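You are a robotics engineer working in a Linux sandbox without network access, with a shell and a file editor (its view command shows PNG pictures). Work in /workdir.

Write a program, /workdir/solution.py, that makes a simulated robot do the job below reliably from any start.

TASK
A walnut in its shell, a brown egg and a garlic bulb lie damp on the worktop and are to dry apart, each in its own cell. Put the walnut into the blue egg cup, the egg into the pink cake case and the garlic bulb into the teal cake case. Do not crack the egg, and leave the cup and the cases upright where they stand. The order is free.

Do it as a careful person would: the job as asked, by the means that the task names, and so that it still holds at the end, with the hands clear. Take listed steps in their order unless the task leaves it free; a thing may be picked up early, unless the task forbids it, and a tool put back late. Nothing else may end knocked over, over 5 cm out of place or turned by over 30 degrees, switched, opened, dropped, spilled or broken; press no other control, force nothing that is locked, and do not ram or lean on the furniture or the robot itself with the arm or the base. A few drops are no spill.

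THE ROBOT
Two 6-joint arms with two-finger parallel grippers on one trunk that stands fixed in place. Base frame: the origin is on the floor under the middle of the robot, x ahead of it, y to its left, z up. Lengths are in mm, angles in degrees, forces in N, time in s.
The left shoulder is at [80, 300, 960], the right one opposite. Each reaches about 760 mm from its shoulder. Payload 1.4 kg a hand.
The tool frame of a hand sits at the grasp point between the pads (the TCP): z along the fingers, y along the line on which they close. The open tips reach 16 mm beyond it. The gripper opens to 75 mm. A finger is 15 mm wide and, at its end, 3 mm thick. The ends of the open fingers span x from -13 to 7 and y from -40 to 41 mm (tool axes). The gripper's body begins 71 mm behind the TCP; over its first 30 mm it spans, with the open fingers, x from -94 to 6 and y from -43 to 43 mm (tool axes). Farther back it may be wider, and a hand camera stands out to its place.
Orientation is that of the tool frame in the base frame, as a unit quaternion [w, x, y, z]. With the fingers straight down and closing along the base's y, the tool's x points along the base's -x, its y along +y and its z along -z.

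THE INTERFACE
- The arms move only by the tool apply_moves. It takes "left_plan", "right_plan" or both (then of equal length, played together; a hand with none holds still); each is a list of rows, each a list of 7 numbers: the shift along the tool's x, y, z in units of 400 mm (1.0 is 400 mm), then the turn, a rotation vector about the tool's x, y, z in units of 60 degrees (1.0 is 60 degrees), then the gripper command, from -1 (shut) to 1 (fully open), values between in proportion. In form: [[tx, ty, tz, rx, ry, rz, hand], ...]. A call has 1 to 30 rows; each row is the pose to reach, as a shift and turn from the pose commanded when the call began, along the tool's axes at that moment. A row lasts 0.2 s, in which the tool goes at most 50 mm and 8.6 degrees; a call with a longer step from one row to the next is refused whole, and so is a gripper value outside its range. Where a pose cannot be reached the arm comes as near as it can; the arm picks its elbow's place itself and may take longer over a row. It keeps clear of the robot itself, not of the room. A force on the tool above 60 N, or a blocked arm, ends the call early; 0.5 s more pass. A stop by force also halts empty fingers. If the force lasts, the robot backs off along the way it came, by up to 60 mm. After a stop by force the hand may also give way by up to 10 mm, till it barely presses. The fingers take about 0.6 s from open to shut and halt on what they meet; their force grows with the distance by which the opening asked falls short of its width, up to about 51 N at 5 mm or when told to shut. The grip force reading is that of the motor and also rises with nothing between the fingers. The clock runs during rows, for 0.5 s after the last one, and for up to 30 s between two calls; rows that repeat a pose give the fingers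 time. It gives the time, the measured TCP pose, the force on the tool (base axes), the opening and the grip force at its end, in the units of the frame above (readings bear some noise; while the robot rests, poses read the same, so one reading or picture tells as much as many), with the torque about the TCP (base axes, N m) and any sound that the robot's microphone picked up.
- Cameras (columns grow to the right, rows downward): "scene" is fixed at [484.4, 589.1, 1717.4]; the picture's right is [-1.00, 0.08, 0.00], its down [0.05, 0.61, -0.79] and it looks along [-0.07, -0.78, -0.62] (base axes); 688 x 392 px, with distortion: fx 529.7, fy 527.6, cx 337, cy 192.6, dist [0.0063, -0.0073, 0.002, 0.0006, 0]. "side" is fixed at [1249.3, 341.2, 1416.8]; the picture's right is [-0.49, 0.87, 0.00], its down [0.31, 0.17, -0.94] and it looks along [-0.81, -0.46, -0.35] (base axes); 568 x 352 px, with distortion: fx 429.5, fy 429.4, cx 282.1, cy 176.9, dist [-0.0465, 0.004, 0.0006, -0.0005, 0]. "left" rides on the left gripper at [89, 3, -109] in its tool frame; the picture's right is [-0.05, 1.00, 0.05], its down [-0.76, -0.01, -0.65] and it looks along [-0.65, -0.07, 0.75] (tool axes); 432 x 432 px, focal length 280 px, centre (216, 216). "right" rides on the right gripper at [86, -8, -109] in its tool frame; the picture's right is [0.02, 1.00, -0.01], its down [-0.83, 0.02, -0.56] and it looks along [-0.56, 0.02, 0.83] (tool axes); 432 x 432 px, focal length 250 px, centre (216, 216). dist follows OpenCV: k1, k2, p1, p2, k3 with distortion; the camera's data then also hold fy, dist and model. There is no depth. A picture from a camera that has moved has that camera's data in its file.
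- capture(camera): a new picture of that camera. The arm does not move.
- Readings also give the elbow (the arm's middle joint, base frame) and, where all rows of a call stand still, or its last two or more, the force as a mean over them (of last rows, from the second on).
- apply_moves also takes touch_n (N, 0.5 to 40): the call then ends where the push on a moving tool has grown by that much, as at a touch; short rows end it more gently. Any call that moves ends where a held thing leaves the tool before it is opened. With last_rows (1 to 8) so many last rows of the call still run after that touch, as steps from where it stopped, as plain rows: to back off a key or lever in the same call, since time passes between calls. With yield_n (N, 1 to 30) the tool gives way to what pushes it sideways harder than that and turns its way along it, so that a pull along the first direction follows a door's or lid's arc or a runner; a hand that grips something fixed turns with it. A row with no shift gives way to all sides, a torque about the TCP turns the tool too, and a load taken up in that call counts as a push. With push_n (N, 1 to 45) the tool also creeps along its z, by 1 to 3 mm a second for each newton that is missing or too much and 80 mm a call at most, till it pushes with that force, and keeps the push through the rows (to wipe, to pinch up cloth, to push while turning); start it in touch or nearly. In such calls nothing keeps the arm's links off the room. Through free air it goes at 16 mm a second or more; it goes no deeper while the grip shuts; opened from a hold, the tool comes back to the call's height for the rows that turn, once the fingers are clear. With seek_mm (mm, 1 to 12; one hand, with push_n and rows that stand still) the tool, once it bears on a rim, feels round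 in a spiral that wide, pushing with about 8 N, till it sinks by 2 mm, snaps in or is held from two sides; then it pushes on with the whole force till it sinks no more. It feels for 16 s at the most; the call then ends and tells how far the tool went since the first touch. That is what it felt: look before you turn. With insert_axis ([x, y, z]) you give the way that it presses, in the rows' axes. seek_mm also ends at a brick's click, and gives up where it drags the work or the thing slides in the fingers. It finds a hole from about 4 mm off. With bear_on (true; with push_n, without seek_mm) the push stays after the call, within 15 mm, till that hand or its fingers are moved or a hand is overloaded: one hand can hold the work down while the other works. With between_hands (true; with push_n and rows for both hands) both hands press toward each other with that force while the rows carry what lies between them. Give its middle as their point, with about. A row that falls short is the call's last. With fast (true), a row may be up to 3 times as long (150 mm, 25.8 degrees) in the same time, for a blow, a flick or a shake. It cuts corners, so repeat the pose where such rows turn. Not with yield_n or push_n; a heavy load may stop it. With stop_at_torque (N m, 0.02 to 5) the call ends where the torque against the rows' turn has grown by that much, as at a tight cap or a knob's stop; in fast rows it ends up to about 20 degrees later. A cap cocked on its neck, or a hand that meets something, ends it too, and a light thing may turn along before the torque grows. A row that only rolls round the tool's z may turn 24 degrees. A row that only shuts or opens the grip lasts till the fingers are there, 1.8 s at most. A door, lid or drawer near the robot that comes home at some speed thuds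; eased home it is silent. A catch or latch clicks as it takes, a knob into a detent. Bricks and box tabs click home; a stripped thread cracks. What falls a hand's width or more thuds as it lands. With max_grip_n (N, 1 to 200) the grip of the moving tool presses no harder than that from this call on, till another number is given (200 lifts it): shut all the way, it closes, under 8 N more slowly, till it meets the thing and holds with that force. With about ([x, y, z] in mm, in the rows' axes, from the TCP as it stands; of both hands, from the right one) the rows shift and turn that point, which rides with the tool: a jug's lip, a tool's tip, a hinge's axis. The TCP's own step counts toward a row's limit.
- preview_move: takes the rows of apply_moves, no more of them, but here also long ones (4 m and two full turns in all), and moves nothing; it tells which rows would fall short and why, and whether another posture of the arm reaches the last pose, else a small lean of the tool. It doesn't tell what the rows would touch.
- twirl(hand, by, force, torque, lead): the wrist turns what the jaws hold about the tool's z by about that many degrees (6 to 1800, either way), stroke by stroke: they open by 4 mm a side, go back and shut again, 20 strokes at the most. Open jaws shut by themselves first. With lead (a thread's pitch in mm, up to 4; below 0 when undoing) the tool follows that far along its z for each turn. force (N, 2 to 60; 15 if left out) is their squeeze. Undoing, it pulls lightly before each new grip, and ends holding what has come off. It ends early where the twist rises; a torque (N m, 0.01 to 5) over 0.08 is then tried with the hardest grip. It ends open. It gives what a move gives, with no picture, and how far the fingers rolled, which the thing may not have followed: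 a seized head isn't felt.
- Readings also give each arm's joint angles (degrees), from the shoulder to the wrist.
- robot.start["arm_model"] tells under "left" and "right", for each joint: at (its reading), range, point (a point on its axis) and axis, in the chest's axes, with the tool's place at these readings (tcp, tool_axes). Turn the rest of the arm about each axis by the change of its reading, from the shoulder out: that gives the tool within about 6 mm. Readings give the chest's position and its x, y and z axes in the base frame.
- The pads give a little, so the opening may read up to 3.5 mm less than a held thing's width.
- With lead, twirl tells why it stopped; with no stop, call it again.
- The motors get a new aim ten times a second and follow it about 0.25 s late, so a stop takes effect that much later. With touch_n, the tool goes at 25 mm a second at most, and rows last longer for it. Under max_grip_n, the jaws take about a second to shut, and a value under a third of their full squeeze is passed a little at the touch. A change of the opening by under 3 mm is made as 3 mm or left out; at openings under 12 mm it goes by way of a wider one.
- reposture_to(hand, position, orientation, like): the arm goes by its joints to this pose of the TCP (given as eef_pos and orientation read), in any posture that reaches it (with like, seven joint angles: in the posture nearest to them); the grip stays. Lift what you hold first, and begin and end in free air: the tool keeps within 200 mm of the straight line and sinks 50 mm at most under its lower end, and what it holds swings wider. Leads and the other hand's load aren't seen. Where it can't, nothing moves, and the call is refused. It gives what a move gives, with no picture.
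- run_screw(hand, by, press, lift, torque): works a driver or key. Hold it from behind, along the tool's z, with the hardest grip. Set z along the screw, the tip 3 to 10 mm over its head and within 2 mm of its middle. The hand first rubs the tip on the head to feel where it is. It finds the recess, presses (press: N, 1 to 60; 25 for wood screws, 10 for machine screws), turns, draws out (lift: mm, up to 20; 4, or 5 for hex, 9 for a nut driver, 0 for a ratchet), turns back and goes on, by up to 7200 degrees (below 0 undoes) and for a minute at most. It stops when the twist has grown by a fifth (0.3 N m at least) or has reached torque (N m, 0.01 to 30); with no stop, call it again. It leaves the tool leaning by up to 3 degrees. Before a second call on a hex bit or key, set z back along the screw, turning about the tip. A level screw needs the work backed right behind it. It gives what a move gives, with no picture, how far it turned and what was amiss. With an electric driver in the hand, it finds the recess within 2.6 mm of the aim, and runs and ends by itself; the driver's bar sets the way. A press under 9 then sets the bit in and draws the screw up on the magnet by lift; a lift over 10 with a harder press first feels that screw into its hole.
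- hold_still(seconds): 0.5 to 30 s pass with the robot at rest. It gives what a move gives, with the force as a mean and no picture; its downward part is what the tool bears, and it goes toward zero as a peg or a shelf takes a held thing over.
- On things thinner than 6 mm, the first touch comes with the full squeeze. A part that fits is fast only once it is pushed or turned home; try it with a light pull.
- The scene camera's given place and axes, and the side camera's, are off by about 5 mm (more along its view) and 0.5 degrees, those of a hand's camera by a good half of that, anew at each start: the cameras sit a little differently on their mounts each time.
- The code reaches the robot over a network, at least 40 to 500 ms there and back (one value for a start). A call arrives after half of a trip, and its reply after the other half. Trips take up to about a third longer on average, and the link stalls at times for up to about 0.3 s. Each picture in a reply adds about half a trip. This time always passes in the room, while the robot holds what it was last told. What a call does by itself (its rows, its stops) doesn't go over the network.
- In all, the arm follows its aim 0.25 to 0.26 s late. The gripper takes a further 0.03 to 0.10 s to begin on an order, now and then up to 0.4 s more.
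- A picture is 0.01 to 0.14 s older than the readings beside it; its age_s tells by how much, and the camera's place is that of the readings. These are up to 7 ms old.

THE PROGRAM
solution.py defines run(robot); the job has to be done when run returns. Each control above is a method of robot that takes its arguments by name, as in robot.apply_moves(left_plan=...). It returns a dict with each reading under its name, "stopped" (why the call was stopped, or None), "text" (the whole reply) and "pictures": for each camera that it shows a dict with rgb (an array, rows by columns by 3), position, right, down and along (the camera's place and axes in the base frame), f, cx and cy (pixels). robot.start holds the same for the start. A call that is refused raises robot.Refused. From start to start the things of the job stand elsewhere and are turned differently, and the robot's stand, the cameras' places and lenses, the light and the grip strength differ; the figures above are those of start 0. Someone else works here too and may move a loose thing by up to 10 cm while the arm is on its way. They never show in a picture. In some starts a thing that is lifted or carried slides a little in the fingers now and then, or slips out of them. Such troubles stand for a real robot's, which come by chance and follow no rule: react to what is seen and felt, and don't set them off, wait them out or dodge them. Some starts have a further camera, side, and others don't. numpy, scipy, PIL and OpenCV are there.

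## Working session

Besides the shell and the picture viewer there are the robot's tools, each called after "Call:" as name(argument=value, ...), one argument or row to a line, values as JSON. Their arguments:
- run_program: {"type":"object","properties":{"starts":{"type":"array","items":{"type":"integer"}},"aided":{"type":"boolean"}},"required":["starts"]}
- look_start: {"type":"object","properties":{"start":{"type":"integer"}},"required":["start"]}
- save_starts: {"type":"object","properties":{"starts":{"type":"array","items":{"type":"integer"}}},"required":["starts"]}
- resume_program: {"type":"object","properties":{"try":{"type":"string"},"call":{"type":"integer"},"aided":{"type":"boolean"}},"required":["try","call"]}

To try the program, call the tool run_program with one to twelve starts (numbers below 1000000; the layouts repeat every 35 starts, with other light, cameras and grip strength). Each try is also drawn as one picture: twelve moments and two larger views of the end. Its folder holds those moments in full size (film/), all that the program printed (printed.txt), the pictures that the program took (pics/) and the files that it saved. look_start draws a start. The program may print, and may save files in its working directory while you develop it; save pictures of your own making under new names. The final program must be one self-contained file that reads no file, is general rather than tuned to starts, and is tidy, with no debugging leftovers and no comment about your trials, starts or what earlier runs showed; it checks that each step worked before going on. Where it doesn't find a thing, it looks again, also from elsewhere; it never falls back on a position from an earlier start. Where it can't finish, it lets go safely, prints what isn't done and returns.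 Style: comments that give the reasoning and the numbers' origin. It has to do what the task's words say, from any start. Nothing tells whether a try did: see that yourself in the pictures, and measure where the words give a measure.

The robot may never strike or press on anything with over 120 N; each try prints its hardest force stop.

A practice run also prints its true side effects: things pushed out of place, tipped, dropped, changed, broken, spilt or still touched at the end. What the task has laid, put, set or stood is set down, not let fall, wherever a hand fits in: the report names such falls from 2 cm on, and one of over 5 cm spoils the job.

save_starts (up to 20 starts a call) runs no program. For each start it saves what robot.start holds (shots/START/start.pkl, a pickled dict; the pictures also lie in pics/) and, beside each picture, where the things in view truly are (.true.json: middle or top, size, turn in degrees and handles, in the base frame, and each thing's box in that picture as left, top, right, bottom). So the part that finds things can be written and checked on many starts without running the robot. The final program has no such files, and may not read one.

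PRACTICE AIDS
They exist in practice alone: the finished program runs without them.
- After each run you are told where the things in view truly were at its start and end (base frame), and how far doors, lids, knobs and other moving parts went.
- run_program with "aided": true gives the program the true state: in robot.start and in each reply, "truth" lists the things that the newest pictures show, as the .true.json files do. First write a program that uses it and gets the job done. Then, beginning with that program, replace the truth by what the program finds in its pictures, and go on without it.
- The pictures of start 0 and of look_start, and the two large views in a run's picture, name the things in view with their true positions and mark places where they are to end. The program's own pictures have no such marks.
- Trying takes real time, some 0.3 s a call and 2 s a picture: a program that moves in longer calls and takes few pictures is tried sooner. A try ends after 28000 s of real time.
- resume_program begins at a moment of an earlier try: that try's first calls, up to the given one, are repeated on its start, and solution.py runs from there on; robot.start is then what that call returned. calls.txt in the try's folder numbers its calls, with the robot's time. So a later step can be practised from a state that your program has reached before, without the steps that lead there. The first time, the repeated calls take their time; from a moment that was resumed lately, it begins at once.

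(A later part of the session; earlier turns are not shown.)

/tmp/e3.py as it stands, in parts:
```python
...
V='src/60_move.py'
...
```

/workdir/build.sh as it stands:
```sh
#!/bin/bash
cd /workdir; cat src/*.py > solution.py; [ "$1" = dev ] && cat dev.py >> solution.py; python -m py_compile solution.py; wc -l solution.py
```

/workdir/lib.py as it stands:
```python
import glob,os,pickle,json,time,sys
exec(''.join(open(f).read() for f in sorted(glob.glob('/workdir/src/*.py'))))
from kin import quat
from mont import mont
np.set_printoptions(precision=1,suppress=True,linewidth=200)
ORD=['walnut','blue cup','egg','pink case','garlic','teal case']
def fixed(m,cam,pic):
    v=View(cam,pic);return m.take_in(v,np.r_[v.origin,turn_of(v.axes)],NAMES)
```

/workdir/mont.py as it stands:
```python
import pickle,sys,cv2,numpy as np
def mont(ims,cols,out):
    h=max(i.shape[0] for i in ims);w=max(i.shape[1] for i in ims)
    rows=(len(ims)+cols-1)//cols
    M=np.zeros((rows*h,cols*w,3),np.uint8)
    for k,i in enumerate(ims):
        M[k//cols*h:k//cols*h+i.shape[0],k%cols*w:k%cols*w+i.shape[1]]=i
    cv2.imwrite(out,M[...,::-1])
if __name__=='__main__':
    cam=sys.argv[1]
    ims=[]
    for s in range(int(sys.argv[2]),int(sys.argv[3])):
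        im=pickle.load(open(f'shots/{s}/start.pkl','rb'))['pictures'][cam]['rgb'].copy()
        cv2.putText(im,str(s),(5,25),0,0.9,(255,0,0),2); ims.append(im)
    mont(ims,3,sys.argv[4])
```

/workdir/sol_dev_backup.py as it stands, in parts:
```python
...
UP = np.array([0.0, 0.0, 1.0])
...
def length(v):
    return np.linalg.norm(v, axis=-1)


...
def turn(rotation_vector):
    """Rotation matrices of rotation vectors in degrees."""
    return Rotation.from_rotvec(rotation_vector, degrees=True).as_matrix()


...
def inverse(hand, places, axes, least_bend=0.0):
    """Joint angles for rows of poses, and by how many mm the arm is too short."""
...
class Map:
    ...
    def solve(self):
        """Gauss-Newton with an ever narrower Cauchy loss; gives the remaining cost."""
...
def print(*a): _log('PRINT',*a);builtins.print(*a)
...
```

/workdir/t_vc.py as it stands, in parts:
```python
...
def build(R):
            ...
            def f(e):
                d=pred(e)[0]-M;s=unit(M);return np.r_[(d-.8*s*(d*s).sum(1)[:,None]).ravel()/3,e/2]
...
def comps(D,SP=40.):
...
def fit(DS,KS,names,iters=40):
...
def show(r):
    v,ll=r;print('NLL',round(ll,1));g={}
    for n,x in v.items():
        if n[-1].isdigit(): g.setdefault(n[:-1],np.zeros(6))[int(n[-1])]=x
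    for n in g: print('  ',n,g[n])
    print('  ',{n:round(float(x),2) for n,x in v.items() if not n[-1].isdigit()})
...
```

View /workdir/v/a.png

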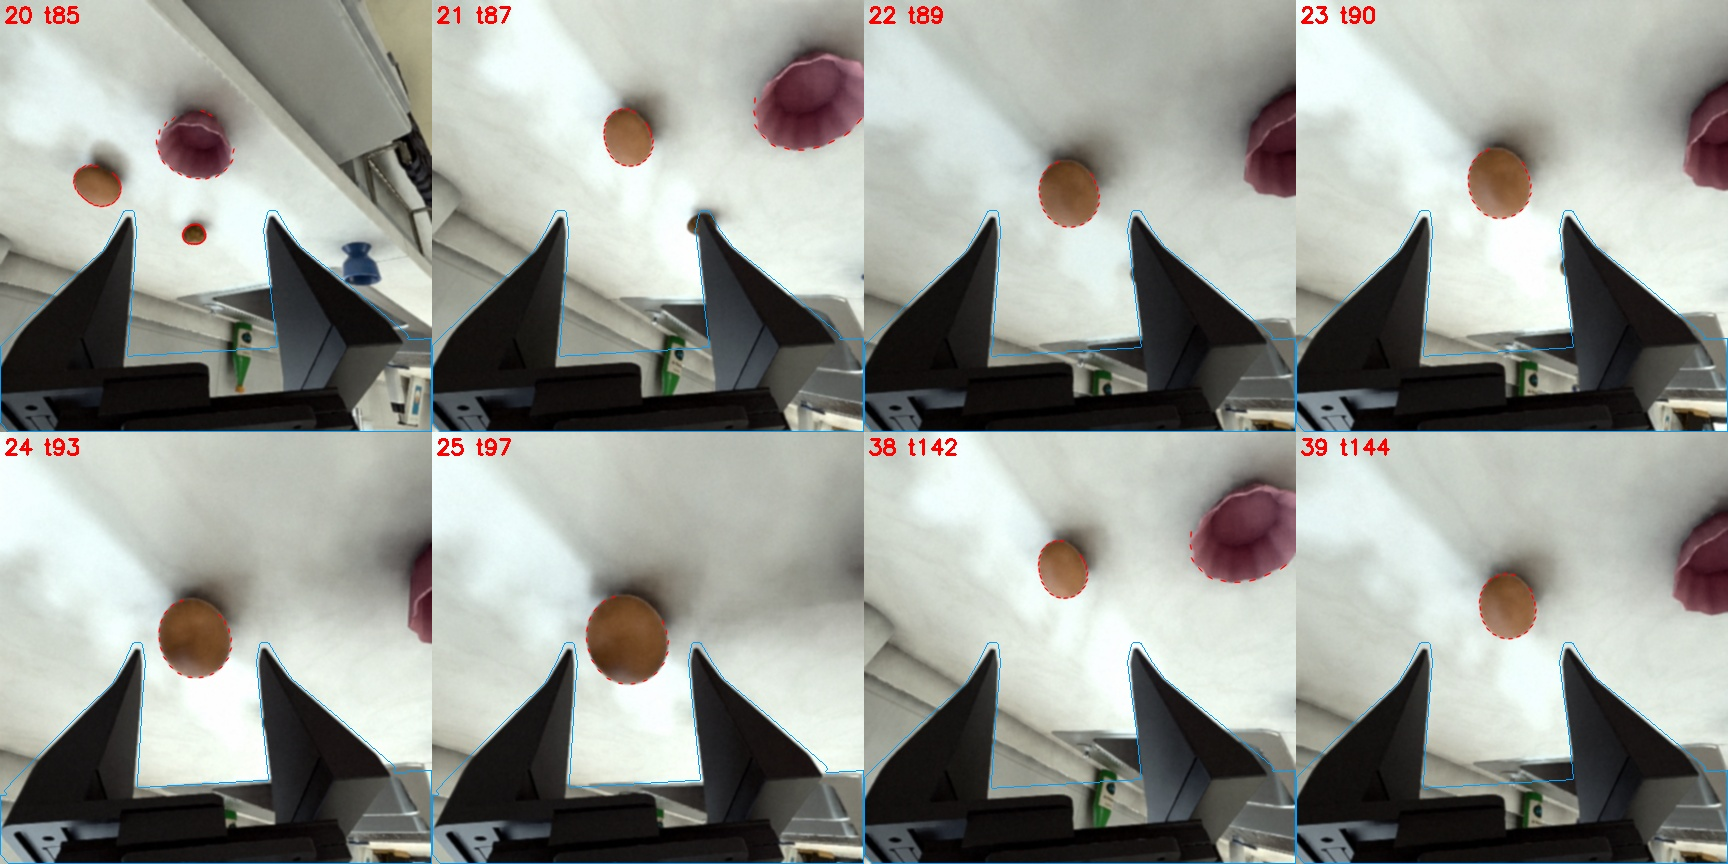

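```bash
cd /workdir && cat t_collect.py t_vc.py t_eval.py | cut -c1-260
```

```text
from lib import *
import re
class Fake:
    def capture(s,camera): return s.reply
def collect(d):
    start,log=pickle.load(open(d+'/log.pkl','rb'));T=dict(zip(ORD,start['truth'][:6]))
    if [t['name'] for t in T.values()]!=['walnut','egg cup','egg','silicone cake case','garlic','silicone cake case']: return None
    moved={n:1e9 for n in ORD}
    for l in open(d+'/out.txt'):
        for k,x,y in re.findall(r'(\w+)@(-?\d+),(-?\d+)',l):
            n={'lnut':'walnut','cup':'blue cup','egg':'egg','rlic':'garlic'}.get(k) or min(('pink case','teal case'),key=lambda n:length(np.array(T[n]['centre'][:2])-[int(x),int(y)]))
            moved[n]=min(moved[n],float(l.split()[0]))
    r=Fake();r.start=start;j=Job(r);m=j.world;j.survey(start['pictures']);t=0;obs=[];last={h:np.zeros(6) for h in HANDS}
    for k,kw,rep in log:
        if 'time' in rep and k!='capture':
            t=rep['time']
            for a in j.arms:
                q=a.joints;a.note(rep);dq=a.joints-q;last[a.hand]=np.clip(last[a.hand]+dq/0.3,-1,1)
                a.grip=rep[a.hand+'_gripper_force']
        elif kw['camera'] in HANDS:
            a=j.arms[HANDS.index(kw['camera'])];r.reply=rep
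            live=[n for n in NAMES if moved[n]>t+1 and not any(JOBS[x]==n and moved[x]<t+1 and a.grip<5 and length(a.pose()[0]-T[n]['centre'])<100 for x in JOBS)]
            for n in list(m.stays):
                if n in JOBS and n not in live: del m.stays[n]
            m.sought=lambda live=live:[n for n in live if n in m.stays]
            a.load=None
            if a.grip>5 and a.width>15:
                th=max((x for x in JOBS if moved[x]<t+1),key=moved.get,default='walnut');th='walnut' if a.width<35 else th
                a.load=Load(th,np.array(GRIP_POINT[th],float),a.pose()[1],np.zeros(2))
            n0=len(m.shots);seen=a.look()
            for n in seen: obs.append(dict(hand=a.hand,shot=n0,q=a.joints.copy(),last=last[a.hand].copy(),name=n,N=m.outlines[n0,m.stays[n]],t=t,load=a.load is not None))
    return dict(d=d,T=T,obs=obs,mounts=m.mounts,given={a.hand:a.given_mount for a in j.arms})
if __name__=='__main__':
    from multiprocessing import Pool
    ds=[d for d in sorted(glob.glob('runs/0*')) if d>='runs/009' and os.path.exists(d+'/log.pkl')]
    R=[x for x in Pool(2).map(collect,ds) if x];pickle.dump(R,open('obs.pkl','wb'));print([(x['d'][5:],len(x['obs'])) for x in R])
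from lib import *
from scipy.optimize import least_squares,minimize
np.set_printoptions(precision=2)
NOM={'walnut':33.2+28+27.9,'blue cup':46+46+46.5,'egg':54.2+41.5+40.3,'pink case':63.7*2+30.1,'teal case':63.7*2+30.1,'garlic':121.5}
def frames(hand,q):
    sw,sh,el,pi,ya,ro=q;Z=turn(sw*UP);p0=PIVOT[hand];o=lambda a,l:Z@[l*np.sin(np.radians(a)),0,l*np.cos(np.radians(a))]
    p1=p0+Z@[20,0,0];p2=p1+o(sh,UPPER_ARM);p3=p2+o(sh+el-FOREARM_BEND,FOREARM);p4=p3+o(sh+el+pi,74)
    (P,),(A,)=forward(hand,q);W=Z@turn(np.array([0,sh+el+pi,0]))
    pts=np.array([p0,p1,p2,p3,p4,p4]);ax=np.array([UP,Z[:,1],Z[:,1],Z[:,1],W[:,0],A[:,2]])
    masses=[(1.3,(p1+p2)/2,1),(1.0,(p2+p3)/2,2),(.45,p3*.3+p4*.7,3),(.4,p4+30*A[:,2],4),(.8,p4+A@[15,0,75],5)]
    tau=np.array([sum(m*9.81e-3*np.cross(c-pts[j],-UP)@ax[j] for m,c,k in masses if k>=j) for j in range(6)])
    return pts,ax,tau,P,A
def build(R):
    out=[]
    for hand in HANDS:
        O=[]
        for o in R['obs']:
            if o['hand']!=hand or len(o['N'])<12: continue
            t=R['T'][o['name']];sc=sum(t['size'])/NOM[o['name']];y=np.radians(2*t['yaw'])
            o.update(sc=sc,oval=(np.cos(y),np.sin(y)),c=np.array([*t['centre'][:2],np.mean([u['foot_top_z'][0] for u in R['T'].values()])+sc*half_height(o['name'])]));O.append(o)
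        if len(O)<8: continue
        lens,LA=R['mounts'][hand];Q=np.array([o['q'] for o in O]);C=np.array([o['c'] for o in O])
        def pred(e):
            P,A=forward(hand,Q+e);return np.einsum('nij,ni->nj',A@LA,C-P-A@lens),A@LA
        e=np.zeros(6)
        for it in range(2):
            X,A=pred(e);M=[];I=[]
            for o,x,a in zip(O,X,A):
                ex=o['sc']*extent(o['name'],o['N']@a.T,o['oval']);w=np.ones(len(ex))
                for _ in range(6):
                    H=o['N'].T*w@o['N'];x=np.linalg.solve(H,-o['N'].T*w@ex);w=1/(1+((o['N']@x+ex)/(1.5 if o['name']=='garlic' else .7))**2)
                M.append(x);I.append(np.linalg.inv(H))
            M=np.array(M)
            def f(e):
                d=pred(e)[0]-M;s=unit(M);return np.r_[(d-.8*s*(d*s).sum(1)[:,None]).ravel()/3,e/2]
            e=least_squares(f,e,loss='cauchy').x
        X,A=pred(e);d=M-X;s=unit(M);rng=(d*s).sum(1);ok=(length(d-s*rng[:,None])<14)&(abs(rng)<.09*length(M))
        O=[o for o,k in zip(O,ok) if k];Q,C,M,X,A,s=Q[ok],C[ok],M[ok],X[ok],A[ok],s[ok];I=np.array(I)[ok]
        F=[frames(hand,q+e) for q in Q];rad=np.pi/180
        J=np.array([-(np.cross(f[1],c-f[0])*rad)@a for f,c,a in zip(F,C,A)]) # n,6,3
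        y=(M-X+np.einsum('nji,j->ni',J,e))
        out.append(dict(d=R['d'],hand=hand,O=O,Q=Q,C=C,M=M,A=A,s=s,I=I,F=F,J=J,y=y,e=e))
    return out
def comps(D,SP=40.):
    O,Q,C,M,A,s,I,F,J=[D[k] for k in'O Q C M A s I F J'.split()];n=len(O);K={}
    one=np.ones((n,n));eye=np.eye(n);shot=np.array([o['shot'] for o in O]);same=1.*(shot[:,None]==shot);nm=np.array([o['name'] for o in O]);thing=1.*(nm[:,None]==nm)
    def k(B,G): B=B.reshape(n,-1,3);return (np.einsum('aki,bkj->aibj',B,B)*G[:,None,:,None]).reshape(3*n,3*n)
    tau=np.array([f[2] for f in F]);last=np.array([o['last'] for o in O]);rad=np.pi/180
    for j in range(6):
        B=J[:,j];K[f'const{j}']=k(B,one);K[f'white{j}']=k(B,same);K[f'own{j}']=k(B,np.exp(-.5*((Q[:,None,j]-Q[:,j])/SP)**2))
        K[f'all{j}']=k(B,np.exp(-.5*(length(Q[:,None]-Q)/SP)**2));K[f'last{j}']=k(B,np.outer(last[:,j],last[:,j]))
        if j: K[f'flex{j}']=k(B,np.outer(tau[:,j],tau[:,j]));g=np.tanh(tau[:,j]/.05);K[f'sign{j}']=k(B,np.outer(g,g))
    for nme,fr,pt in(('base',lambda f:np.eye(3),0),('swing',lambda f:np.c_[f[1][1],np.cross(UP,f[1][1]),UP],1),('wrist',lambda f:np.c_[f[1][3],f[1][4],np.cross(f[1][3],f[1][4])],4),('tool',lambda f:f[4],4)):
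        K['T'+nme]=k(np.array([fr(f).T@a for f,a in zip(F,A)]),one)
        K['R'+nme]=k(np.array([np.cross(fr(f).T,c-f[0][pt])@a*rad for f,a,c in zip(F,A,C)]),one)
    K['Rcam']=k(np.array([np.cross(np.eye(3),m)*rad for m in M]),one);K['focal']=k(M*[0,0,.01],one)
    K['thingpos']=k(A,thing);K['thingscale']=k(M/100,thing)
    for g,nn in(('wal',['walnut']),('gar',['garlic']),('egg',['egg']),('cell',list(CIRCLES))):
        G=eye*np.isin(nm,nn);K['lat_'+g]=k(np.tile(np.eye(3),(n,1,1)),G);K['rng_'+g]=k(M/100,G);K['edge_'+g]=k(np.linalg.cholesky(I).transpose(0,2,1),G)
    return K
def fit(DS,KS,names,iters=40):
    v=np.full(len(names),.3);S=[np.array([K[n] for n in names]) for K in KS]
    for it in range(iters):
        a=np.zeros(len(names));b=a.copy();ll=0
        for D,Ks in zip(DS,S):
            Cv=np.tensordot(v,Ks,1)+1e-3*np.eye(Ks.shape[1]);Ci=np.linalg.inv(Cv);y=D['y'].ravel();al=Ci@y
            a+=Ks@al@al;b+=Ks.reshape(len(v),-1)@Ci.ravel();ll+=y@al+np.linalg.slogdet(Cv)[1]
        v*=(a/np.maximum(b,1e-12))**.8
    return dict(zip(names,np.sqrt(v))),ll/2
def show(r):
    v,ll=r;print('NLL',round(ll,1));g={}
    for n,x in v.items():
        if n[-1].isdigit(): g.setdefault(n[:-1],np.zeros(6))[int(n[-1])]=x
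    for n in g: print('  ',n,g[n])
    print('  ',{n:round(float(x),2) for n,x in v.items() if not n[-1].isdigit()})
if __name__=='__main__':
    DS=[D for R in pickle.load(open('obs.pkl','rb')) for D in build(R)];pickle.dump(DS,open('ds.pkl','wb'));print(len(DS),sum(len(D['O']) for D in DS))
    KS=[comps(D) for D in DS];N=list(KS[0]);base=[n for n in N if n[:3] in('lat','rng','edg','thi')]
    show(fit(DS,KS,N,80));show(fit(DS,KS,base+[n for n in N if n[:-1] in('const','all','white')]))
# estimate of each thing in the tool frame at grip time: online map against an oracle that knows the truth
import t_collect,t_vc
from t_collect import *
def ev(d):
    rec=[];ol=Arm.look
    def look(a):
        s=ol(a);m=a.world;p,A=a.pose()
        for n in s:
            x=(m.middle(n)-p)@A
            if length(x)<(34 if n in JOBS else 70): rec.append((a.hand,len(m.shots)-1,n,x))
        return s
    Arm.look=look;R=collect(d);Arm.look=ol;out=[]
    if not R: return out
    for D in t_vc.build(R):
        K=t_vc.comps(D);al=np.linalg.solve(sum(V[n]**2*K[n] for n in K)+1e-3*np.eye(D['y'].size),D['y'].ravel())
        X=D['M']-(sum(V[n]**2*K[n] for n in K if n[:3] in('lat','rng','edg') or n in('thingscale','focal'))@al).reshape(-1,3);lens,LA=R['mounts'][D['hand']]
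        for o,x in zip(D['O'],X):
            for h,s,n,e in rec:
                if (h,s,n)==(D['hand'],o['shot'],o['name']): out.append((d[5:],n,e-(lens+LA@x)))
    return out
if not os.path.exists('V.pkl'):
    DS=pickle.load(open('ds.pkl','rb'));KS=[t_vc.comps(D) for D in DS];pickle.dump(t_vc.fit(DS,KS,list(KS[0]),60)[0],open('V.pkl','wb'))
V=pickle.load(open('V.pkl','rb'))
from multiprocessing import Pool
ds=[d for d in sorted(glob.glob('runs/0*')) if d>='runs/012' and os.path.exists(d+'/log.pkl')]
E=sum(Pool(2).map(ev,ds),[]);np.set_printoptions(precision=1)
for n in ORD: a=np.array([e for _,k,e in E if k==n]);print(n,len(a),a.mean(0),a.std(0),length(a).max().round(1))
print([(d,e) for d,k,e in E if k=='walnut' and d[-2:] in('31','66')][:8])
```

```bash
cd /workdir && ./build.sh >/dev/null && time python t_collect.py | cut -c1-300 && cat > t_yaw.py <<'E'
from t_vc import *
DS=[D for R in pickle.load(open('obs.pkl','rb')) for D in build(R)];pickle.dump(DS,open('ds.pkl','wb'))
KS=[comps(D) for D in DS];N=list(KS[0]);r=fit(DS,KS,N,50);show(r);V=r[0]
tiles=[]
for D,K in zip(DS,KS):
    al=np.linalg.solve(sum(V[n]**2*K[n] for n in K if n[-1]!='4' or n=='const4')+2**2*K['white4']+1e-3*np.eye(D['y'].size),D['y'].ravel()).reshape(-1,3)
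    shot=np.array([o['shot'] for o in D['O']]);e=4*(1.*(shot[:,None]==shot))@(D['J'][:,4]*al).sum(1)
    tau=np.array([f[2][4] for f in D['F']]);last=np.array([o['last'][4] for o in D['O']]);D['e4']=e
    im=np.full((170,210,3),255,np.uint8);cv2.line(im,(105,0),(105,170),(200,200,200));[cv2.line(im,(0,85+20*k),(210,85+20*k),(230,230,230)) for k in range(-3,4)]
    for a,b,l in zip(tau,e,last): cv2.circle(im,(int(105+a*250),int(85-b*20)),2,(255,0,0) if l>0 else (0,0,255),-1)
    cv2.putText(im,D['d'][5:]+D['hand'][0],(2,12),0,.4,(0,0,0));tiles.append(im)
from mont import mont
print(len(tiles));mont(tiles[-42:],7,'v/a.png');pickle.dump(DS,open('ds.pkl','wb'))
E
python t_yaw.py
```

```text
[('009_start0', 34), ('009_start1', 36), ('009_start2', 35), ('009_start5', 29), ('010_start10', 31), ('010_start14', 30), ('010_start16', 33), ('010_start23', 33), ('010_start3', 26), ('010_start31', 30), ('011_start0', 14), ('011_start2', 16), ('011_start35', 13), ('012_start10', 32), ('012_start1
NLL 4899.3
   const [0.37 0.14 0.   1.37 0.75 2.09]
   white [0.05 0.03 0.   0.   0.   0.  ]
   own [0.14 0.14 0.42 0.01 1.05 0.1 ]
   all [0.22 0.08 0.   0.17 0.22 0.07]
   last [0.14 0.04 0.01 0.   0.02 0.  ]
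   flex [0.   0.   0.   0.14 0.8  0.01]
   sign [0.   0.14 0.   1.37 0.07 0.08]
   {'Tbase': 4.78, 'Rbase': 0.13, 'Tswing': 0.0, 'Rswing': 0.16, 'Twrist': 1.3, 'Rwrist': 1.01, 'Ttool': 0.0, 'Rtool': 0.01, 'Rcam': 0.04, 'focal': 0.33, 'thingpos': 0.74, 'thingscale': 1.97, 'lat_wal': 0.11, 'rng_wal': 0.22, 'edge_wal': 0.98, 'lat_gar': 0.14, 'rng_gar': 1.21, 'edge_gar': 1.56, 'lat_egg': 0.23, 'rng_egg': 0.01, 'edge_egg': 1.05, 'lat_cell': 0.0, 'rng_cell': 1.09, 'edge_cell': 0.52}
54
real	3m46.962s
user	7m17.778s
sys	0m3.355s
```

View /workdir/v/a.png

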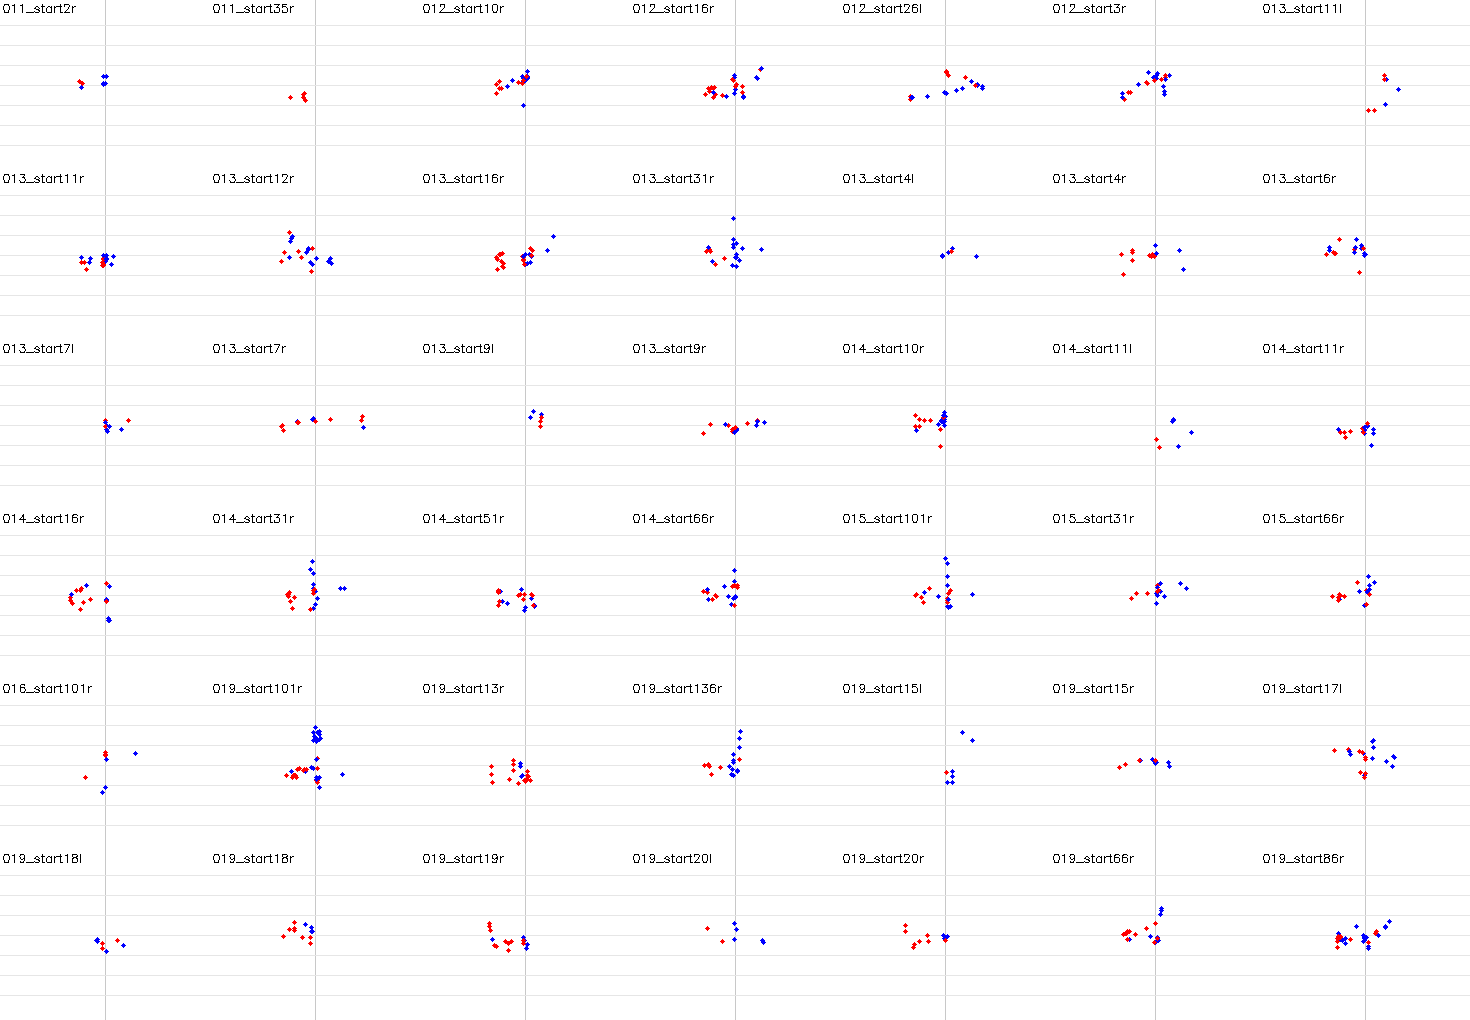

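```bash
cd /workdir && cat > t_yaw2.py <<'E'
from t_vc import *
np.set_printoptions(precision=1,suppress=True,linewidth=200)
DS=pickle.load(open('ds.pkl','rb'))
for D in DS:
    if D['d'][5:] in sys.argv[1:] and D['hand']=='right':
        for o,e,y,J,f,M in zip(D['O'],D['e4'],D['y'],D['J'],D['F'],D['M']):
            print(round(o['t']),o['name'][:4],o['q'],''.join('+' if l>0 else '-' for l in o['last']),'e4 %.1f'%e,'res',y-D['e']@J,'rng',round(length(M)),'tau',np.round(f[2][3:]*100))
E
python t_yaw2.py 019_start101 | awk '$1>=55 && $1<=152'; python t_yaw2.py 019_start136 | grep egg
```

```text
55 egg [-11.5  35.   48.4  64.9   1.1 -48.7] --++-- e4 -0.3 res [1.8 0.5 7. ] rng 333 tau [84. -9.  5.]
55 garl [-11.5  35.   48.4  64.9   1.1 -48.7] --++-- e4 -0.3 res [-1.7 -5.1  1.2] rng 196 tau [84. -9.  5.]
55 teal [-11.5  35.   48.4  64.9   1.1 -48.7] --++-- e4 -0.3 res [-4.2 -3.8 -1.1] rng 242 tau [84. -9.  5.]
57 egg [-11.4   8.8  79.6  60.6  -0.1 -18.6] --+--+ e4 -0.3 res [0.5 1.8 4.9] rng 363 tau [79. -4.  2.]
57 garl [-11.4   8.8  79.6  60.6  -0.1 -18.6] --+--+ e4 -0.3 res [-3.6  1.7 -8.9] rng 234 tau [79. -4.  2.]
57 teal [-11.4   8.8  79.6  60.6  -0.1 -18.6] --+--+ e4 -0.3 res [-7.2 -0.4 10.6] rng 352 tau [79. -4.  2.]
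59 egg [-14.5   9.9  91.2  43.9  -0.9   0.9] -++--+ e4 -0.8 res [-6.   0.5 -2.5] rng 299 tau [89.  0. -0.]
59 garl [-14.5   9.9  91.2  43.9  -0.9   0.9] -++--+ e4 -0.8 res [-7.3  0.4 -5.3] rng 182 tau [89.  0. -0.]
59 teal [-14.5   9.9  91.2  43.9  -0.9   0.9] -++--+ e4 -0.8 res [-8.9  0.7  5.3] rng 303 tau [89.  0. -0.]
62 egg [-14.8  13.1  94.9  38.3  -0.9   1.2] -++-++ e4 -0.8 res [-6.7 -0.2 -4.7] rng 281 tau [86.  1. -0.]
62 garl [-14.8  13.1  94.9  38.3  -0.9   1.2] -++-++ e4 -0.8 res [-7.5 -2.  -0.2] rng 163 tau [86.  1. -0.]
62 teal [-14.8  13.1  94.9  38.3  -0.9   1.2] -++-++ e4 -0.8 res [-8.9  1.4  4.5] rng 283 tau [86.  1. -0.]
64 egg [-14.7  15.6  95.1  37.3  -0.8   1.3] -++-++ e4 -0.7 res [-7.5 -1.1 -6.4] rng 272 tau [81.  0. -0.]
64 garl [-14.7  15.6  95.1  37.3  -0.8   1.3] -++-++ e4 -0.7 res [-7.3 -2.3 -0.8] rng 152 tau [81.  0. -0.]
64 teal [-14.7  15.6  95.1  37.3  -0.8   1.3] -++-++ e4 -0.7 res [-8.9  3.5 10.8] rng 282 tau [81.  0. -0.]
70 egg [-14.9  13.9  98.3  33.5  -0.9   1.2] --++-+ e4 -0.6 res [-7.7 -0.2 -7.8] rng 271 tau [87.  1. -0.]
73 teal [-16.   46.4  41.9  56.4  -2.4  -1.6] -+-+-- e4 -1.1 res [-9.3 -1.4 -2.4] rng 163 tau [90.  2.  0.]
85 egg [ 17.1   2.2  88.5  59.    0.7 -17.6] +-+-+- e4 -0.3 res [ 2.3  1.1 -1.1] rng 328 tau [77. -4.  2.]
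85 pink [ 17.1   2.2  88.5  59.    0.7 -17.6] +-+-+- e4 -0.3 res [ 1.3  1.2 -2.7] rng 239 tau [77. -4.  2.]
87 egg [  9.9  27.2  56.1  64.8   1.4 -34.5] -+-++- e4 -0.5 res [-1.2 -2.5  1. ] rng 249 tau [82. -8.  4.]
89 egg [  5.9  50.6  27.8  78.7  -6.9 -38.6] -+-+-- e4 1.2 res [1.9 6.4 6.8] rng 190 tau [57.  0.  2.]
90 egg [  6.4  51.   27.3  77.8  -8.3 -39.2] ++---- e4 1.3 res [2.9 7.5 7.3] rng 182 tau [60.  2.  2.]
93 egg [  7.3  54.   27.8  76.3  -8.2 -39.2] +++--- e4 1.5 res [3.5 7.1 8. ] rng 158 tau [54.  2.  2.]
97 egg [  7.2  50.   39.2  67.1  -8.  -39.7] +-+--- e4 -0.6 res [-0.1 -1.8  0.8] rng 140 tau [59.  2.  2.]
108 blue [ 51.   34.3  45.9  68.1   2.2 -57. ] ++--+- e4 -0.5 res [-0.6  3.6  6. ] rng 246 tau [ 84. -11.   5.]
128 blue [35.3 35.8 67.7 42.2  2.2  7.8] +-+--- e4 -0.1 res [4.1 0.3 1.8] rng 190 tau [87. -2. -0.]
130 blue [44.  43.6 41.8 57.7  0.4  2.9] ++-+-- e4 -0.2 res [3.9 1.2 0.4] rng 175 tau [94. -1. -0.]
140 egg [ 19.1   1.9  89.2  58.8   1.7 -26.9] --+-+- e4 -0.2 res [0.3 0.2 0.3] rng 324 tau [77. -7.  3.]
140 pink [ 19.1   1.9  89.2  58.8   1.7 -26.9] --+-+- e4 -0.2 res [ 0.6  0.6 -3.2] rng 238 tau [77. -7.  3.]
142 egg [  9.9  28.4  54.3  65.7   1.6 -34.8] -+-++- e4 -0.5 res [-1.1 -2.3  0.7] rng 247 tau [82. -8.  4.]
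144 egg [  6.4  49.5  25.7  79.7  -5.9 -39.2] -+-+-- e4 1.2 res [1.9 7.6 7. ] rng 202 tau [64. -1.  2.]
145 egg [  6.7  50.4  25.   79.3  -8.  -39.4] ++-+-- e4 1.7 res [3.6 9.1 9.6] rng 194 tau [65.  2.  2.]
149 egg [  7.4  53.8  27.4  76.5  -8.1 -39.5] +++--- e4 1.3 res [2.6 6.6 7.5] rng 160 tau [55.  2.  2.]
151 egg [  7.6  50.   38.8  67.9  -7.4 -40.4] +-+-+- e4 -0.8 res [ 0.  -1.2  0.5] rng 141 tau [59.  1.  2.]
55 egg [-13.2  10.8  76.9  62.   -0.5  -5.9] --+--+ e4 -0.2 res [0.8 0.6 1.9] rng 345 tau [76. -1.  1.]
56 egg [-14.6  10.7  89.8  44.9  -1.1   0.9] --+--+ e4 -0.3 res [-2.3  0.6 -2.9] rng 295 tau [88.  1.  0.]
60 egg [-14.7  13.3  94.5  38.5  -1.1   1.4] -++--+ e4 -0.3 res [-2.5 -0.5 -4. ] rng 277 tau [86.  1. -0.]
84 egg [13.9  3.1 86.5 60.3 -0.9 -5.7] +-+--- e4 0.1 res [5.1 1.2 1.1] rng 333 tau [75. -1.  1.]
86 egg [  9.2  28.1  54.3  66.   -0.1 -32.1] -+-++- e4 -0.1 res [ 0.4 -1.8  1. ] rng 246 tau [82. -6.  3.]
88 egg [  5.8  47.4  31.4  77.   -7.7 -38.8] -+-+-- e4 0.9 res [0.6 3.2 4.2] rng 191 tau [61.  2.  2.]
93 egg [  6.3  52.   30.5  75.4  -8.  -39. ] ++---- e4 1.3 res [2.7 3.  7.3] rng 163 tau [55.  2.  2.]
95 egg [  6.6  54.6  29.2  75.5  -8.  -39.1] ++-+-- e4 1.7 res [3.5 4.1 8.6] rng 150 tau [51.  2.  1.]
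```

```bash
cd /workdir && cat > t_j.py <<'E'
from lib import *
np.set_printoptions(precision=1,suppress=True,linewidth=200)
s,L=pickle.load(open('runs/%s/log.pkl'%sys.argv[1],'rb'));h='right'
for k,kw,r in L:
    if 'time' in r and k!='capture':
        t=r['time'];R=r
    if k=='capture' and kw['camera']==h and float(sys.argv[2])<t<float(sys.argv[3]):
        A=Rotation.from_quat(np.roll(R[h+'_orientation'],-1)).as_matrix();q,sh=inverse(h,np.array(R[h+'_eef_pos']),A)
        p=r['pictures'][h]
        print(t,q[0],np.array(R[h+'_joint angles']),R[h+'_eef_pos'],(np.array(p['position'])-R[h+'_eef_pos'])@A,p.get('age_s'),R[h+'_ft_force'])
E
python t_j.py 019_start101 84 98;python t_j.py 019_start101 10 42
```

```text
85.4 [ 17.1   2.1  88.6  59.    0.7 -17.5] [ 17.1   2.2   0.   88.5  59.   90.7 -17.5] [409.0, -208.7, 1052.1] [  87.6   -7.  -110.8] 0.041 [3.6, 1.0, 3.2]
87.1 [ 10.   27.4  55.8  65.    1.5 -34.5] [ 10.   27.3   0.   56.   64.9  91.4 -34.5] [530.8, -246.5, 1060.1] [  88.2   -6.9 -110.5] 0.015 [-7.7, -0.7, -4.8]
88.8 [  6.   50.7  27.7  78.8  -6.8 -38.6] [  6.   50.9   0.   27.3  79.1  83.2 -38.6] [572.4, -253.7, 998.9] [  88.1   -6.9 -110.6] 0.036 [-2.6, 0.7, -2.3]
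90.0 [  6.4  51.2  27.   78.   -8.3 -39.2] [  6.4  51.    0.   27.2  77.9  81.7 -39.1] [577.3, -245.7, 998.9] [  87.5   -6.3 -110.8] 0.027 [9.3, 0.2, 3.2]
93.1 [  7.3  54.3  27.4  76.5  -8.2 -39.2] [  7.4  54.4   0.   27.   76.7  81.8 -39.2] [582.8, -236.3, 971.2] [  87.8   -6.6 -111. ] 0.026 [-6.5, -1.2, -2.4]
97.3 [  7.2  50.1  39.   67.3  -8.1 -39.6] [  7.2  50.1   0.   39.   67.3  82.  -39.6] [589.0, -237.9, 957.3] [  87.7   -6.6 -110.7] 0.02 [9.5, 0.7, 2.6]
10.2 [36.8 36.2 44.4 70.7 -2.5 55.9] [36.8 36.3  0.  44.3 70.7 87.5 55.9] [434.8, 35.2, 1051.2] [  87.9   -6.7 -110.8] 0.044 [-5.8, -4.9, -4.5]
15.6 [  23.6   48.6   41.7   42.8    1.  -107.2] [  23.6   48.7    0.    41.5   42.9   91.  -107.2] [670.9, -81.8, 1038.7] [  88.    -6.9 -110.4] 0.019 [-2.8, -0.6, 0.7]
18.7 [ 19.9  50.9  53.9   8.1  -9.2 -44.5] [ 19.8  50.8   0.   53.9   8.1  80.7 -44.4] [709.1, -69.4, 999.2] [  88.2   -6.5 -110.5] 0.038 [5.8, 2.8, 0.8]
23.0 [ 19.3  59.5  43.8   8.4  -8.8 -43.4] [ 19.3  59.5   0.   43.8   8.4  81.3 -43.4] [735.0, -68.6, 976.3] [  87.7   -6.7 -110.8] 0.028 [-6.7, -1.4, -0.1]
24.7 [ 18.9  64.4  36.5  10.9  -8.7 -42.9] [ 18.9  64.4   0.   36.5  10.8  81.4 -42.9] [746.1, -70.1, 966.6] [  87.8   -7.  -110.9] 0.039 [-7.4, -2.3, -0.4]
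41.3 [ 18.7  64.9  36.5  10.7  -8.6 -42.9] [ 18.7  65.    0.   36.2  10.9  81.4 -43. ] [747.4, -72.5, 961.6] [  87.9   -6.8 -110.7] 0.02 [-2.8, -0.4, -2.1]
```

```bash
cd /workdir && cat > t_yaw3.py <<'E'
from t_vc import *
np.set_printoptions(precision=0,suppress=True,linewidth=200)
DS=pickle.load(open('ds.pkl','rb'));V=pickle.load(open('V.pkl','rb'))
for D in DS:
    K=comps(D);Cv=sum(V[n]**2*K[n] for n in K)+1e-3*np.eye(D['y'].size)
    odd=(D['Q'][:,2]<35)|(D['Q'][:,3]>71);m=np.repeat(odd,3)
    if not odd.any() or (~odd).sum()<6: continue
    y=D['y'].ravel();res=(y[m]-Cv[m][:,~m]@np.linalg.solve(Cv[~m][:,~m],y[~m])).reshape(-1,3);last=None
    for i,r in zip(np.flatnonzero(odd),res):
        o=D['O'][i]
        if length(D['M'][i])>260 or (last is not None and length(o['q']-last)<6): continue
        last=o['q'];print(D['d'][5:].replace('start',''),o['name'][:3],np.rint(o['q']).astype(int),'tool',np.rint(-(D['A'][i]@r)@turn(o['q'][0]*UP)).astype(int))
E
python t_yaw3.py | sed 's/  */ /g'
```

```text
010_10 egg [ 8 67 32 17 -9 -35] tool [-4 3 -1]
010_14 egg [-4 37 56 72 2 48] tool [ 1 0 -2]
010_14 wal [19 68 29 25 6 34] tool [ 0 -1 0]
010_23 egg [ 17 69 28 15 -10 -44] tool [-2 1 3]
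010_3 pin [ 22 37 43 72 3 -42] tool [0 0 0]
010_3 egg [ 19 64 32 24 -6 -29] tool [6 2 1]
010_31 egg [ 6 49 29 79 -7 -40] tool [-4 -8 -2]
010_31 egg [ 6 50 36 72 -8 -40] tool [-2 -4 0]
010_31 wal [ 18 67 32 14 -12 -46] tool [-10 -12 -2]
011_0 egg [ 14 37 42 71 4 -42] tool [ 4 1 -3]
011_0 wal [10 50 29 73 9 22] tool [4 0 1]
011_35 egg [ 14 36 42 73 4 -45] tool [ 3 0 -3]
012_10 egg [ 9 70 27 17 -6 -33] tool [-4 3 -3]
012_3 pin [ 22 38 43 71 2 -45] tool [1 1 0]
012_3 egg [ 17 67 27 26 -11 -33] tool [9 4 1]
013_11 egg [ 19 49 32 69 -7 -42] tool [-3 1 -1]
013_12 gar [-10 38 42 72 2 -35] tool [ 2 1 -5]
013_12 egg [ 9 54 29 61 -11 -23] tool [0 0 0]
013_31 blu [ 50 37 43 71 3 -51] tool [0 0 0]
013_31 egg [ 8 33 44 71 1 -15] tool [2 2 0]
013_31 egg [ 7 49 27 80 -6 -41] tool [-5 -8 -2]
013_31 egg [ 7 49 36 72 -6 -40] tool [-1 -2 0]
013_4 gar [ 3 35 42 73 -3 50] tool [-3 1 4]
013_6 blu [ 31 38 42 71 2 -36] tool [-1 -1 0]
013_6 wal [19 63 27 35 2 -3] tool [-3 -2 -4]
013_7 gar [ 4 30 51 71 2 -21] tool [ 3 0 -1]
014_10 egg [ 10 68 29 18 -5 -38] tool [ 0 4 -1]
014_11 egg [ 19 52 26 73 -7 -43] tool [-4 4 -2]
014_16 blu [ 25 69 25 13 -3 -19] tool [ 1 0 -2]
014_31 wal [ 20 65 35 13 -4 -44] tool [ -9 -10 -3]
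014_31 egg [ 7 48 28 80 -6 -40] tool [-3 -7 -3]
014_31 egg [ 7 49 35 73 -7 -41] tool [-2 -4 -1]
014_66 egg [ 6 47 30 78 -7 -38] tool [-3 -5 -1]
014_66 egg [ 7 49 37 72 -7 -39] tool [-1 -2 0]
015_101 wal [ 19 65 34 13 -9 -43] tool [-10 -10 -3]
015_101 egg [ 6 50 29 78 -6 -39] tool [-4 -9 -2]
015_101 egg [ 7 51 33 74 -7 -39] tool [-3 -5 -1]
015_31 egg [ 5 44 37 73 -9 -40] tool [1 0 0]
015_66 egg [ 6 46 32 77 -8 -38] tool [-3 -4 0]
015_66 blu [ 50 37 42 71 1 -57] tool [ 1 1 -1]
019_101 egg [ 6 51 28 79 -7 -39] tool [ -5 -10 -2]
019_136 egg [ 6 47 31 77 -8 -39] tool [-4 -5 -3]
019_136 egg [ 7 55 29 75 -8 -39] tool [-6 -7 -1]
019_15 tea [-6 54 35 41 -2 1] tool [-1 -1 -2]
019_17 wal [-4 52 27 69 6 23] tool [-7 -9 -2]
019_17 wal [-3 53 32 63 4 17] tool [-6 -7 0]
019_17 tea [-25 50 33 57 -5 1] tool [-2 -4 -2]
019_17 tea [-24 56 30 56 -4 0] tool [-2 -5 -2]
019_18 wal [-17 47 34 84 -1 -36] tool [1 0 0]
019_18 wal [-17 49 41 79 -1 -37] tool [ 0 -1 -1]
019_18 wal [-17 46 48 72 -1 -37] tool [ 0 -1 1]
019_66 egg [ 5 46 33 76 -8 -38] tool [-3 -5 0]
019_66 egg [ 6 52 34 73 -9 -38] tool [-4 -6 0]
019_66 blu [ 50 36 43 71 1 -54] tool [ 0 -1 1]
```

```bash
cd /workdir && cat > t_yaw4.py <<'E'
from t_vc import *
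np.set_printoptions(precision=1,suppress=True,linewidth=200)
DS=pickle.load(open('ds.pkl','rb'));V=pickle.load(open('V.pkl','rb'))
for D in DS:
    if D['d'][5:].replace('start','') not in sys.argv[1:] or D['hand']!='right': continue
    print(D['d'],D['e'])
    for i,o in enumerate(D['O']):
        if length(D['M'][i])>260 or o['t']>100 or o['name']=='garlic': continue
        print(' ',round(o['t']),o['name'][:3],np.rint(o['q']).astype(int),'total',np.rint(-(D['A'][i]@D['y'][i])@turn(o['q'][0]*UP)).astype(int))
E
python t_yaw4.py 015_101 014_31 019_136 019_17 012_3| sed 's/  */ /g'
```

```text
runs/012_start3 [ 0.2 0.2 -0.2 0.3 0.3 -0.5]
 11 tea [ 14 49 41 49 3 -94] total [-2 0 1]
 16 pin [ 2 28 70 49 0 1] total [-1 2 -5]
 33 egg [ 9 48 55 27 4 0] total [ 0 2 -4]
 54 blu [ 41 42 43 62 3 -85] total [-1 -1 2]
 56 wal [ 26 42 43 61 3 -83] total [ 5 4 -6]
 56 pin [ 26 42 43 61 3 -83] total [ 1 1 -3]
 60 egg [21 49 41 43 3 1] total [-2 4 -1]
 62 blu [ 25 49 40 50 -8 -11] total [-3 -5 -2]
 67 egg [26 51 43 45 -6 -9] total [-4 1 1]
 69 egg [26 53 41 45 -6 -9] total [-3 1 1]
 76 blu [26 53 42 44 -6 -9] total [-8 -7 -1]
 76 egg [26 53 42 44 -6 -9] total [-3 2 0]
 77 blu [30 43 61 33 -4 -6] total [-13 -7 0]
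 79 blu [36 50 41 39 0 1] total [-5 -2 0]
 91 pin [ 22 38 43 71 2 -45] total [ 2 2 -2]
 94 egg [ 23 47 43 47 2 -98] total [ 0 0 -1]
 97 egg [ 18 52 46 21 -11 -33] total [ 3 4 -3]
runs/014_start31 [ 0.1 0.3 0.7 0.7 0.6 -2. ]
 10 blu [37 35 46 70 -3 50] total [ -9 -8 -12]
 15 wal [ 23 49 42 41 1 -108] total [ 3 2 -19]
 18 wal [ 21 50 56 7 -6 -48] total [ 6 1 -14]
 23 wal [ 21 59 43 11 -4 -44] total [ 8 3 -12]
 25 wal [ 20 65 35 13 -4 -44] total [ -3 -8 -15]
 68 tea [-15 43 47 53 -1 2] total [-5 5 -8]
 86 pin [14 2 88 60 0 1] total [ -5 -7 -10]
 88 egg [ 10 29 53 67 2 -32] total [-5 -3 -7]
 90 egg [ 7 48 28 80 -6 -40] total [ -8 -11 -9]
 92 egg [ 7 49 35 73 -7 -41] total [-5 -6 -6]
 96 egg [ 7 49 41 68 -7 -41] total [-3 -4 -6]
runs/015_start101 [-0.1 0.6 0.3 1. 0. -1.8]
 10 blu [37 36 44 71 -2 56] total [ -8 -7 -12]
 16 wal [ 24 49 41 43 1 -106] total [ 2 1 -19]
 18 wal [ 20 51 53 9 -9 -44] total [ 7 2 -15]
 22 wal [ 19 60 41 11 -9 -42] total [ 6 3 -13]
 24 wal [ 19 65 34 13 -9 -43] total [ -4 -8 -16]
 48 tea [-10 35 46 66 2 -50] total [-8 3 -7]
 72 tea [-16 47 40 58 -2 -1] total [-5 5 -8]
 96 pin [ 19 0 90 60 2 -22] total [-5 -6 -9]
 98 egg [ 11 29 52 67 2 -37] total [-6 -3 -7]
 99 egg [ 6 50 29 78 -6 -39] total [ -9 -10 -8]
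runs/019_start136 [-0.1 0.7 0.3 0.8 -0. -2.8]
 11 blu [ 50 37 44 71 3 -60] total [-7 -9 -8]
 14 wal [ 24 49 41 43 3 -107] total [ 3 0 -18]
 17 wal [ 21 51 53 10 -4 -43] total [ 7 1 -15]
 22 wal [ 20 60 44 8 -5 -43] total [ 8 2 -12]
 24 wal [ 20 65 37 10 -6 -44] total [ 6 -1 -13]
 52 tea [-11 36 46 68 1 -47] total [-7 2 -7]
 84 pin [14 3 86 60 -1 -6] total [ -4 -6 -10]
 86 egg [ 9 28 54 66 0 -32] total [-5 -3 -7]
 88 egg [ 6 47 31 77 -8 -39] total [-7 -7 -9]
 93 egg [ 6 52 31 75 -8 -39] total [ -7 -10 -7]
 95 egg [ 7 55 29 75 -8 -39] total [ -7 -11 -7]
```

```bash
cd /workdir && cat > t_yaw5.py <<'E'
from t_vc import *
DS=pickle.load(open('ds.pkl','rb'));V=pickle.load(open('V.pkl','rb'))
KS=[comps(D) for D in DS];keep=[n for n in KS[0] if V[n]>.04 or n[:-1]=='const']
def add(f):
    for D,K in zip(DS,KS):
        g=np.repeat(f(D['Q']),3);G=np.outer(g,g)
        for j in range(6): K[f'fade{j}']=K[f'const{j}']*G
        for n in('Tbase','Rbase','Ttool'): K['F'+n]=K[n]*G
    return [f'fade{j}' for j in range(6)]+['FTbase','FRbase','FTtool']
print(fit(DS,KS,keep,30)[1])
for nm,f in [('exp6',lambda Q:np.exp(-(Q[:,2]-28)/6)),('exp12',lambda Q:np.exp(-(Q[:,2]-28)/12)),('lin42',lambda Q:np.maximum(42-Q[:,2],0)/14),('inv',lambda Q:14/(Q[:,2]-14)),('pitch',lambda Q:np.maximum(Q[:,3]-65,0)/14)]:
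    print(nm);v,ll=fit(DS,KS,keep+add(f),30);show(({k:x for k,x in v.items() if k[0] in 'fFT' and k[:2]!='fl'},ll))
E
time python t_yaw5.py
```

```text
4949.56215610549
exp6
NLL 4475.2
   fade [0.55 0.01 0.03 0.24 0.64 0.07]
   {'Tbase': 4.49, 'focal': 0.22, 'FTbase': 2.39, 'FRbase': 0.1, 'FTtool': 3.4}
exp12
NLL 4471.6
   fade [0.33 0.02 0.01 0.03 0.03 0.31]
   {'Tbase': 4.71, 'focal': 0.18, 'FTbase': 3.64, 'FRbase': 0.1, 'FTtool': 1.72}
lin42
NLL 4349.7
   fade [0.37 0.01 0.02 0.07 0.05 0.08]
   {'Tbase': 4.57, 'focal': 0.21, 'FTbase': 1.98, 'FRbase': 0.04, 'FTtool': 2.79}
inv
NLL 4547.6
   fade [0.37 0.02 0.23 0.34 0.12 0.24]
   {'Tbase': 4.85, 'focal': 0.15, 'FTbase': 4.54, 'FRbase': 0.16, 'FTtool': 0.96}
pitch
NLL 4786.8
   fade [0.38 0.   0.   0.03 0.   0.01]
   {'Tbase': 4.43, 'focal': 0.25, 'FTbase': 0.81, 'FRbase': 0.03, 'FTtool': 2.6}
real	0m5.234s
user	0m8.962s
sys	0m0.409s
```

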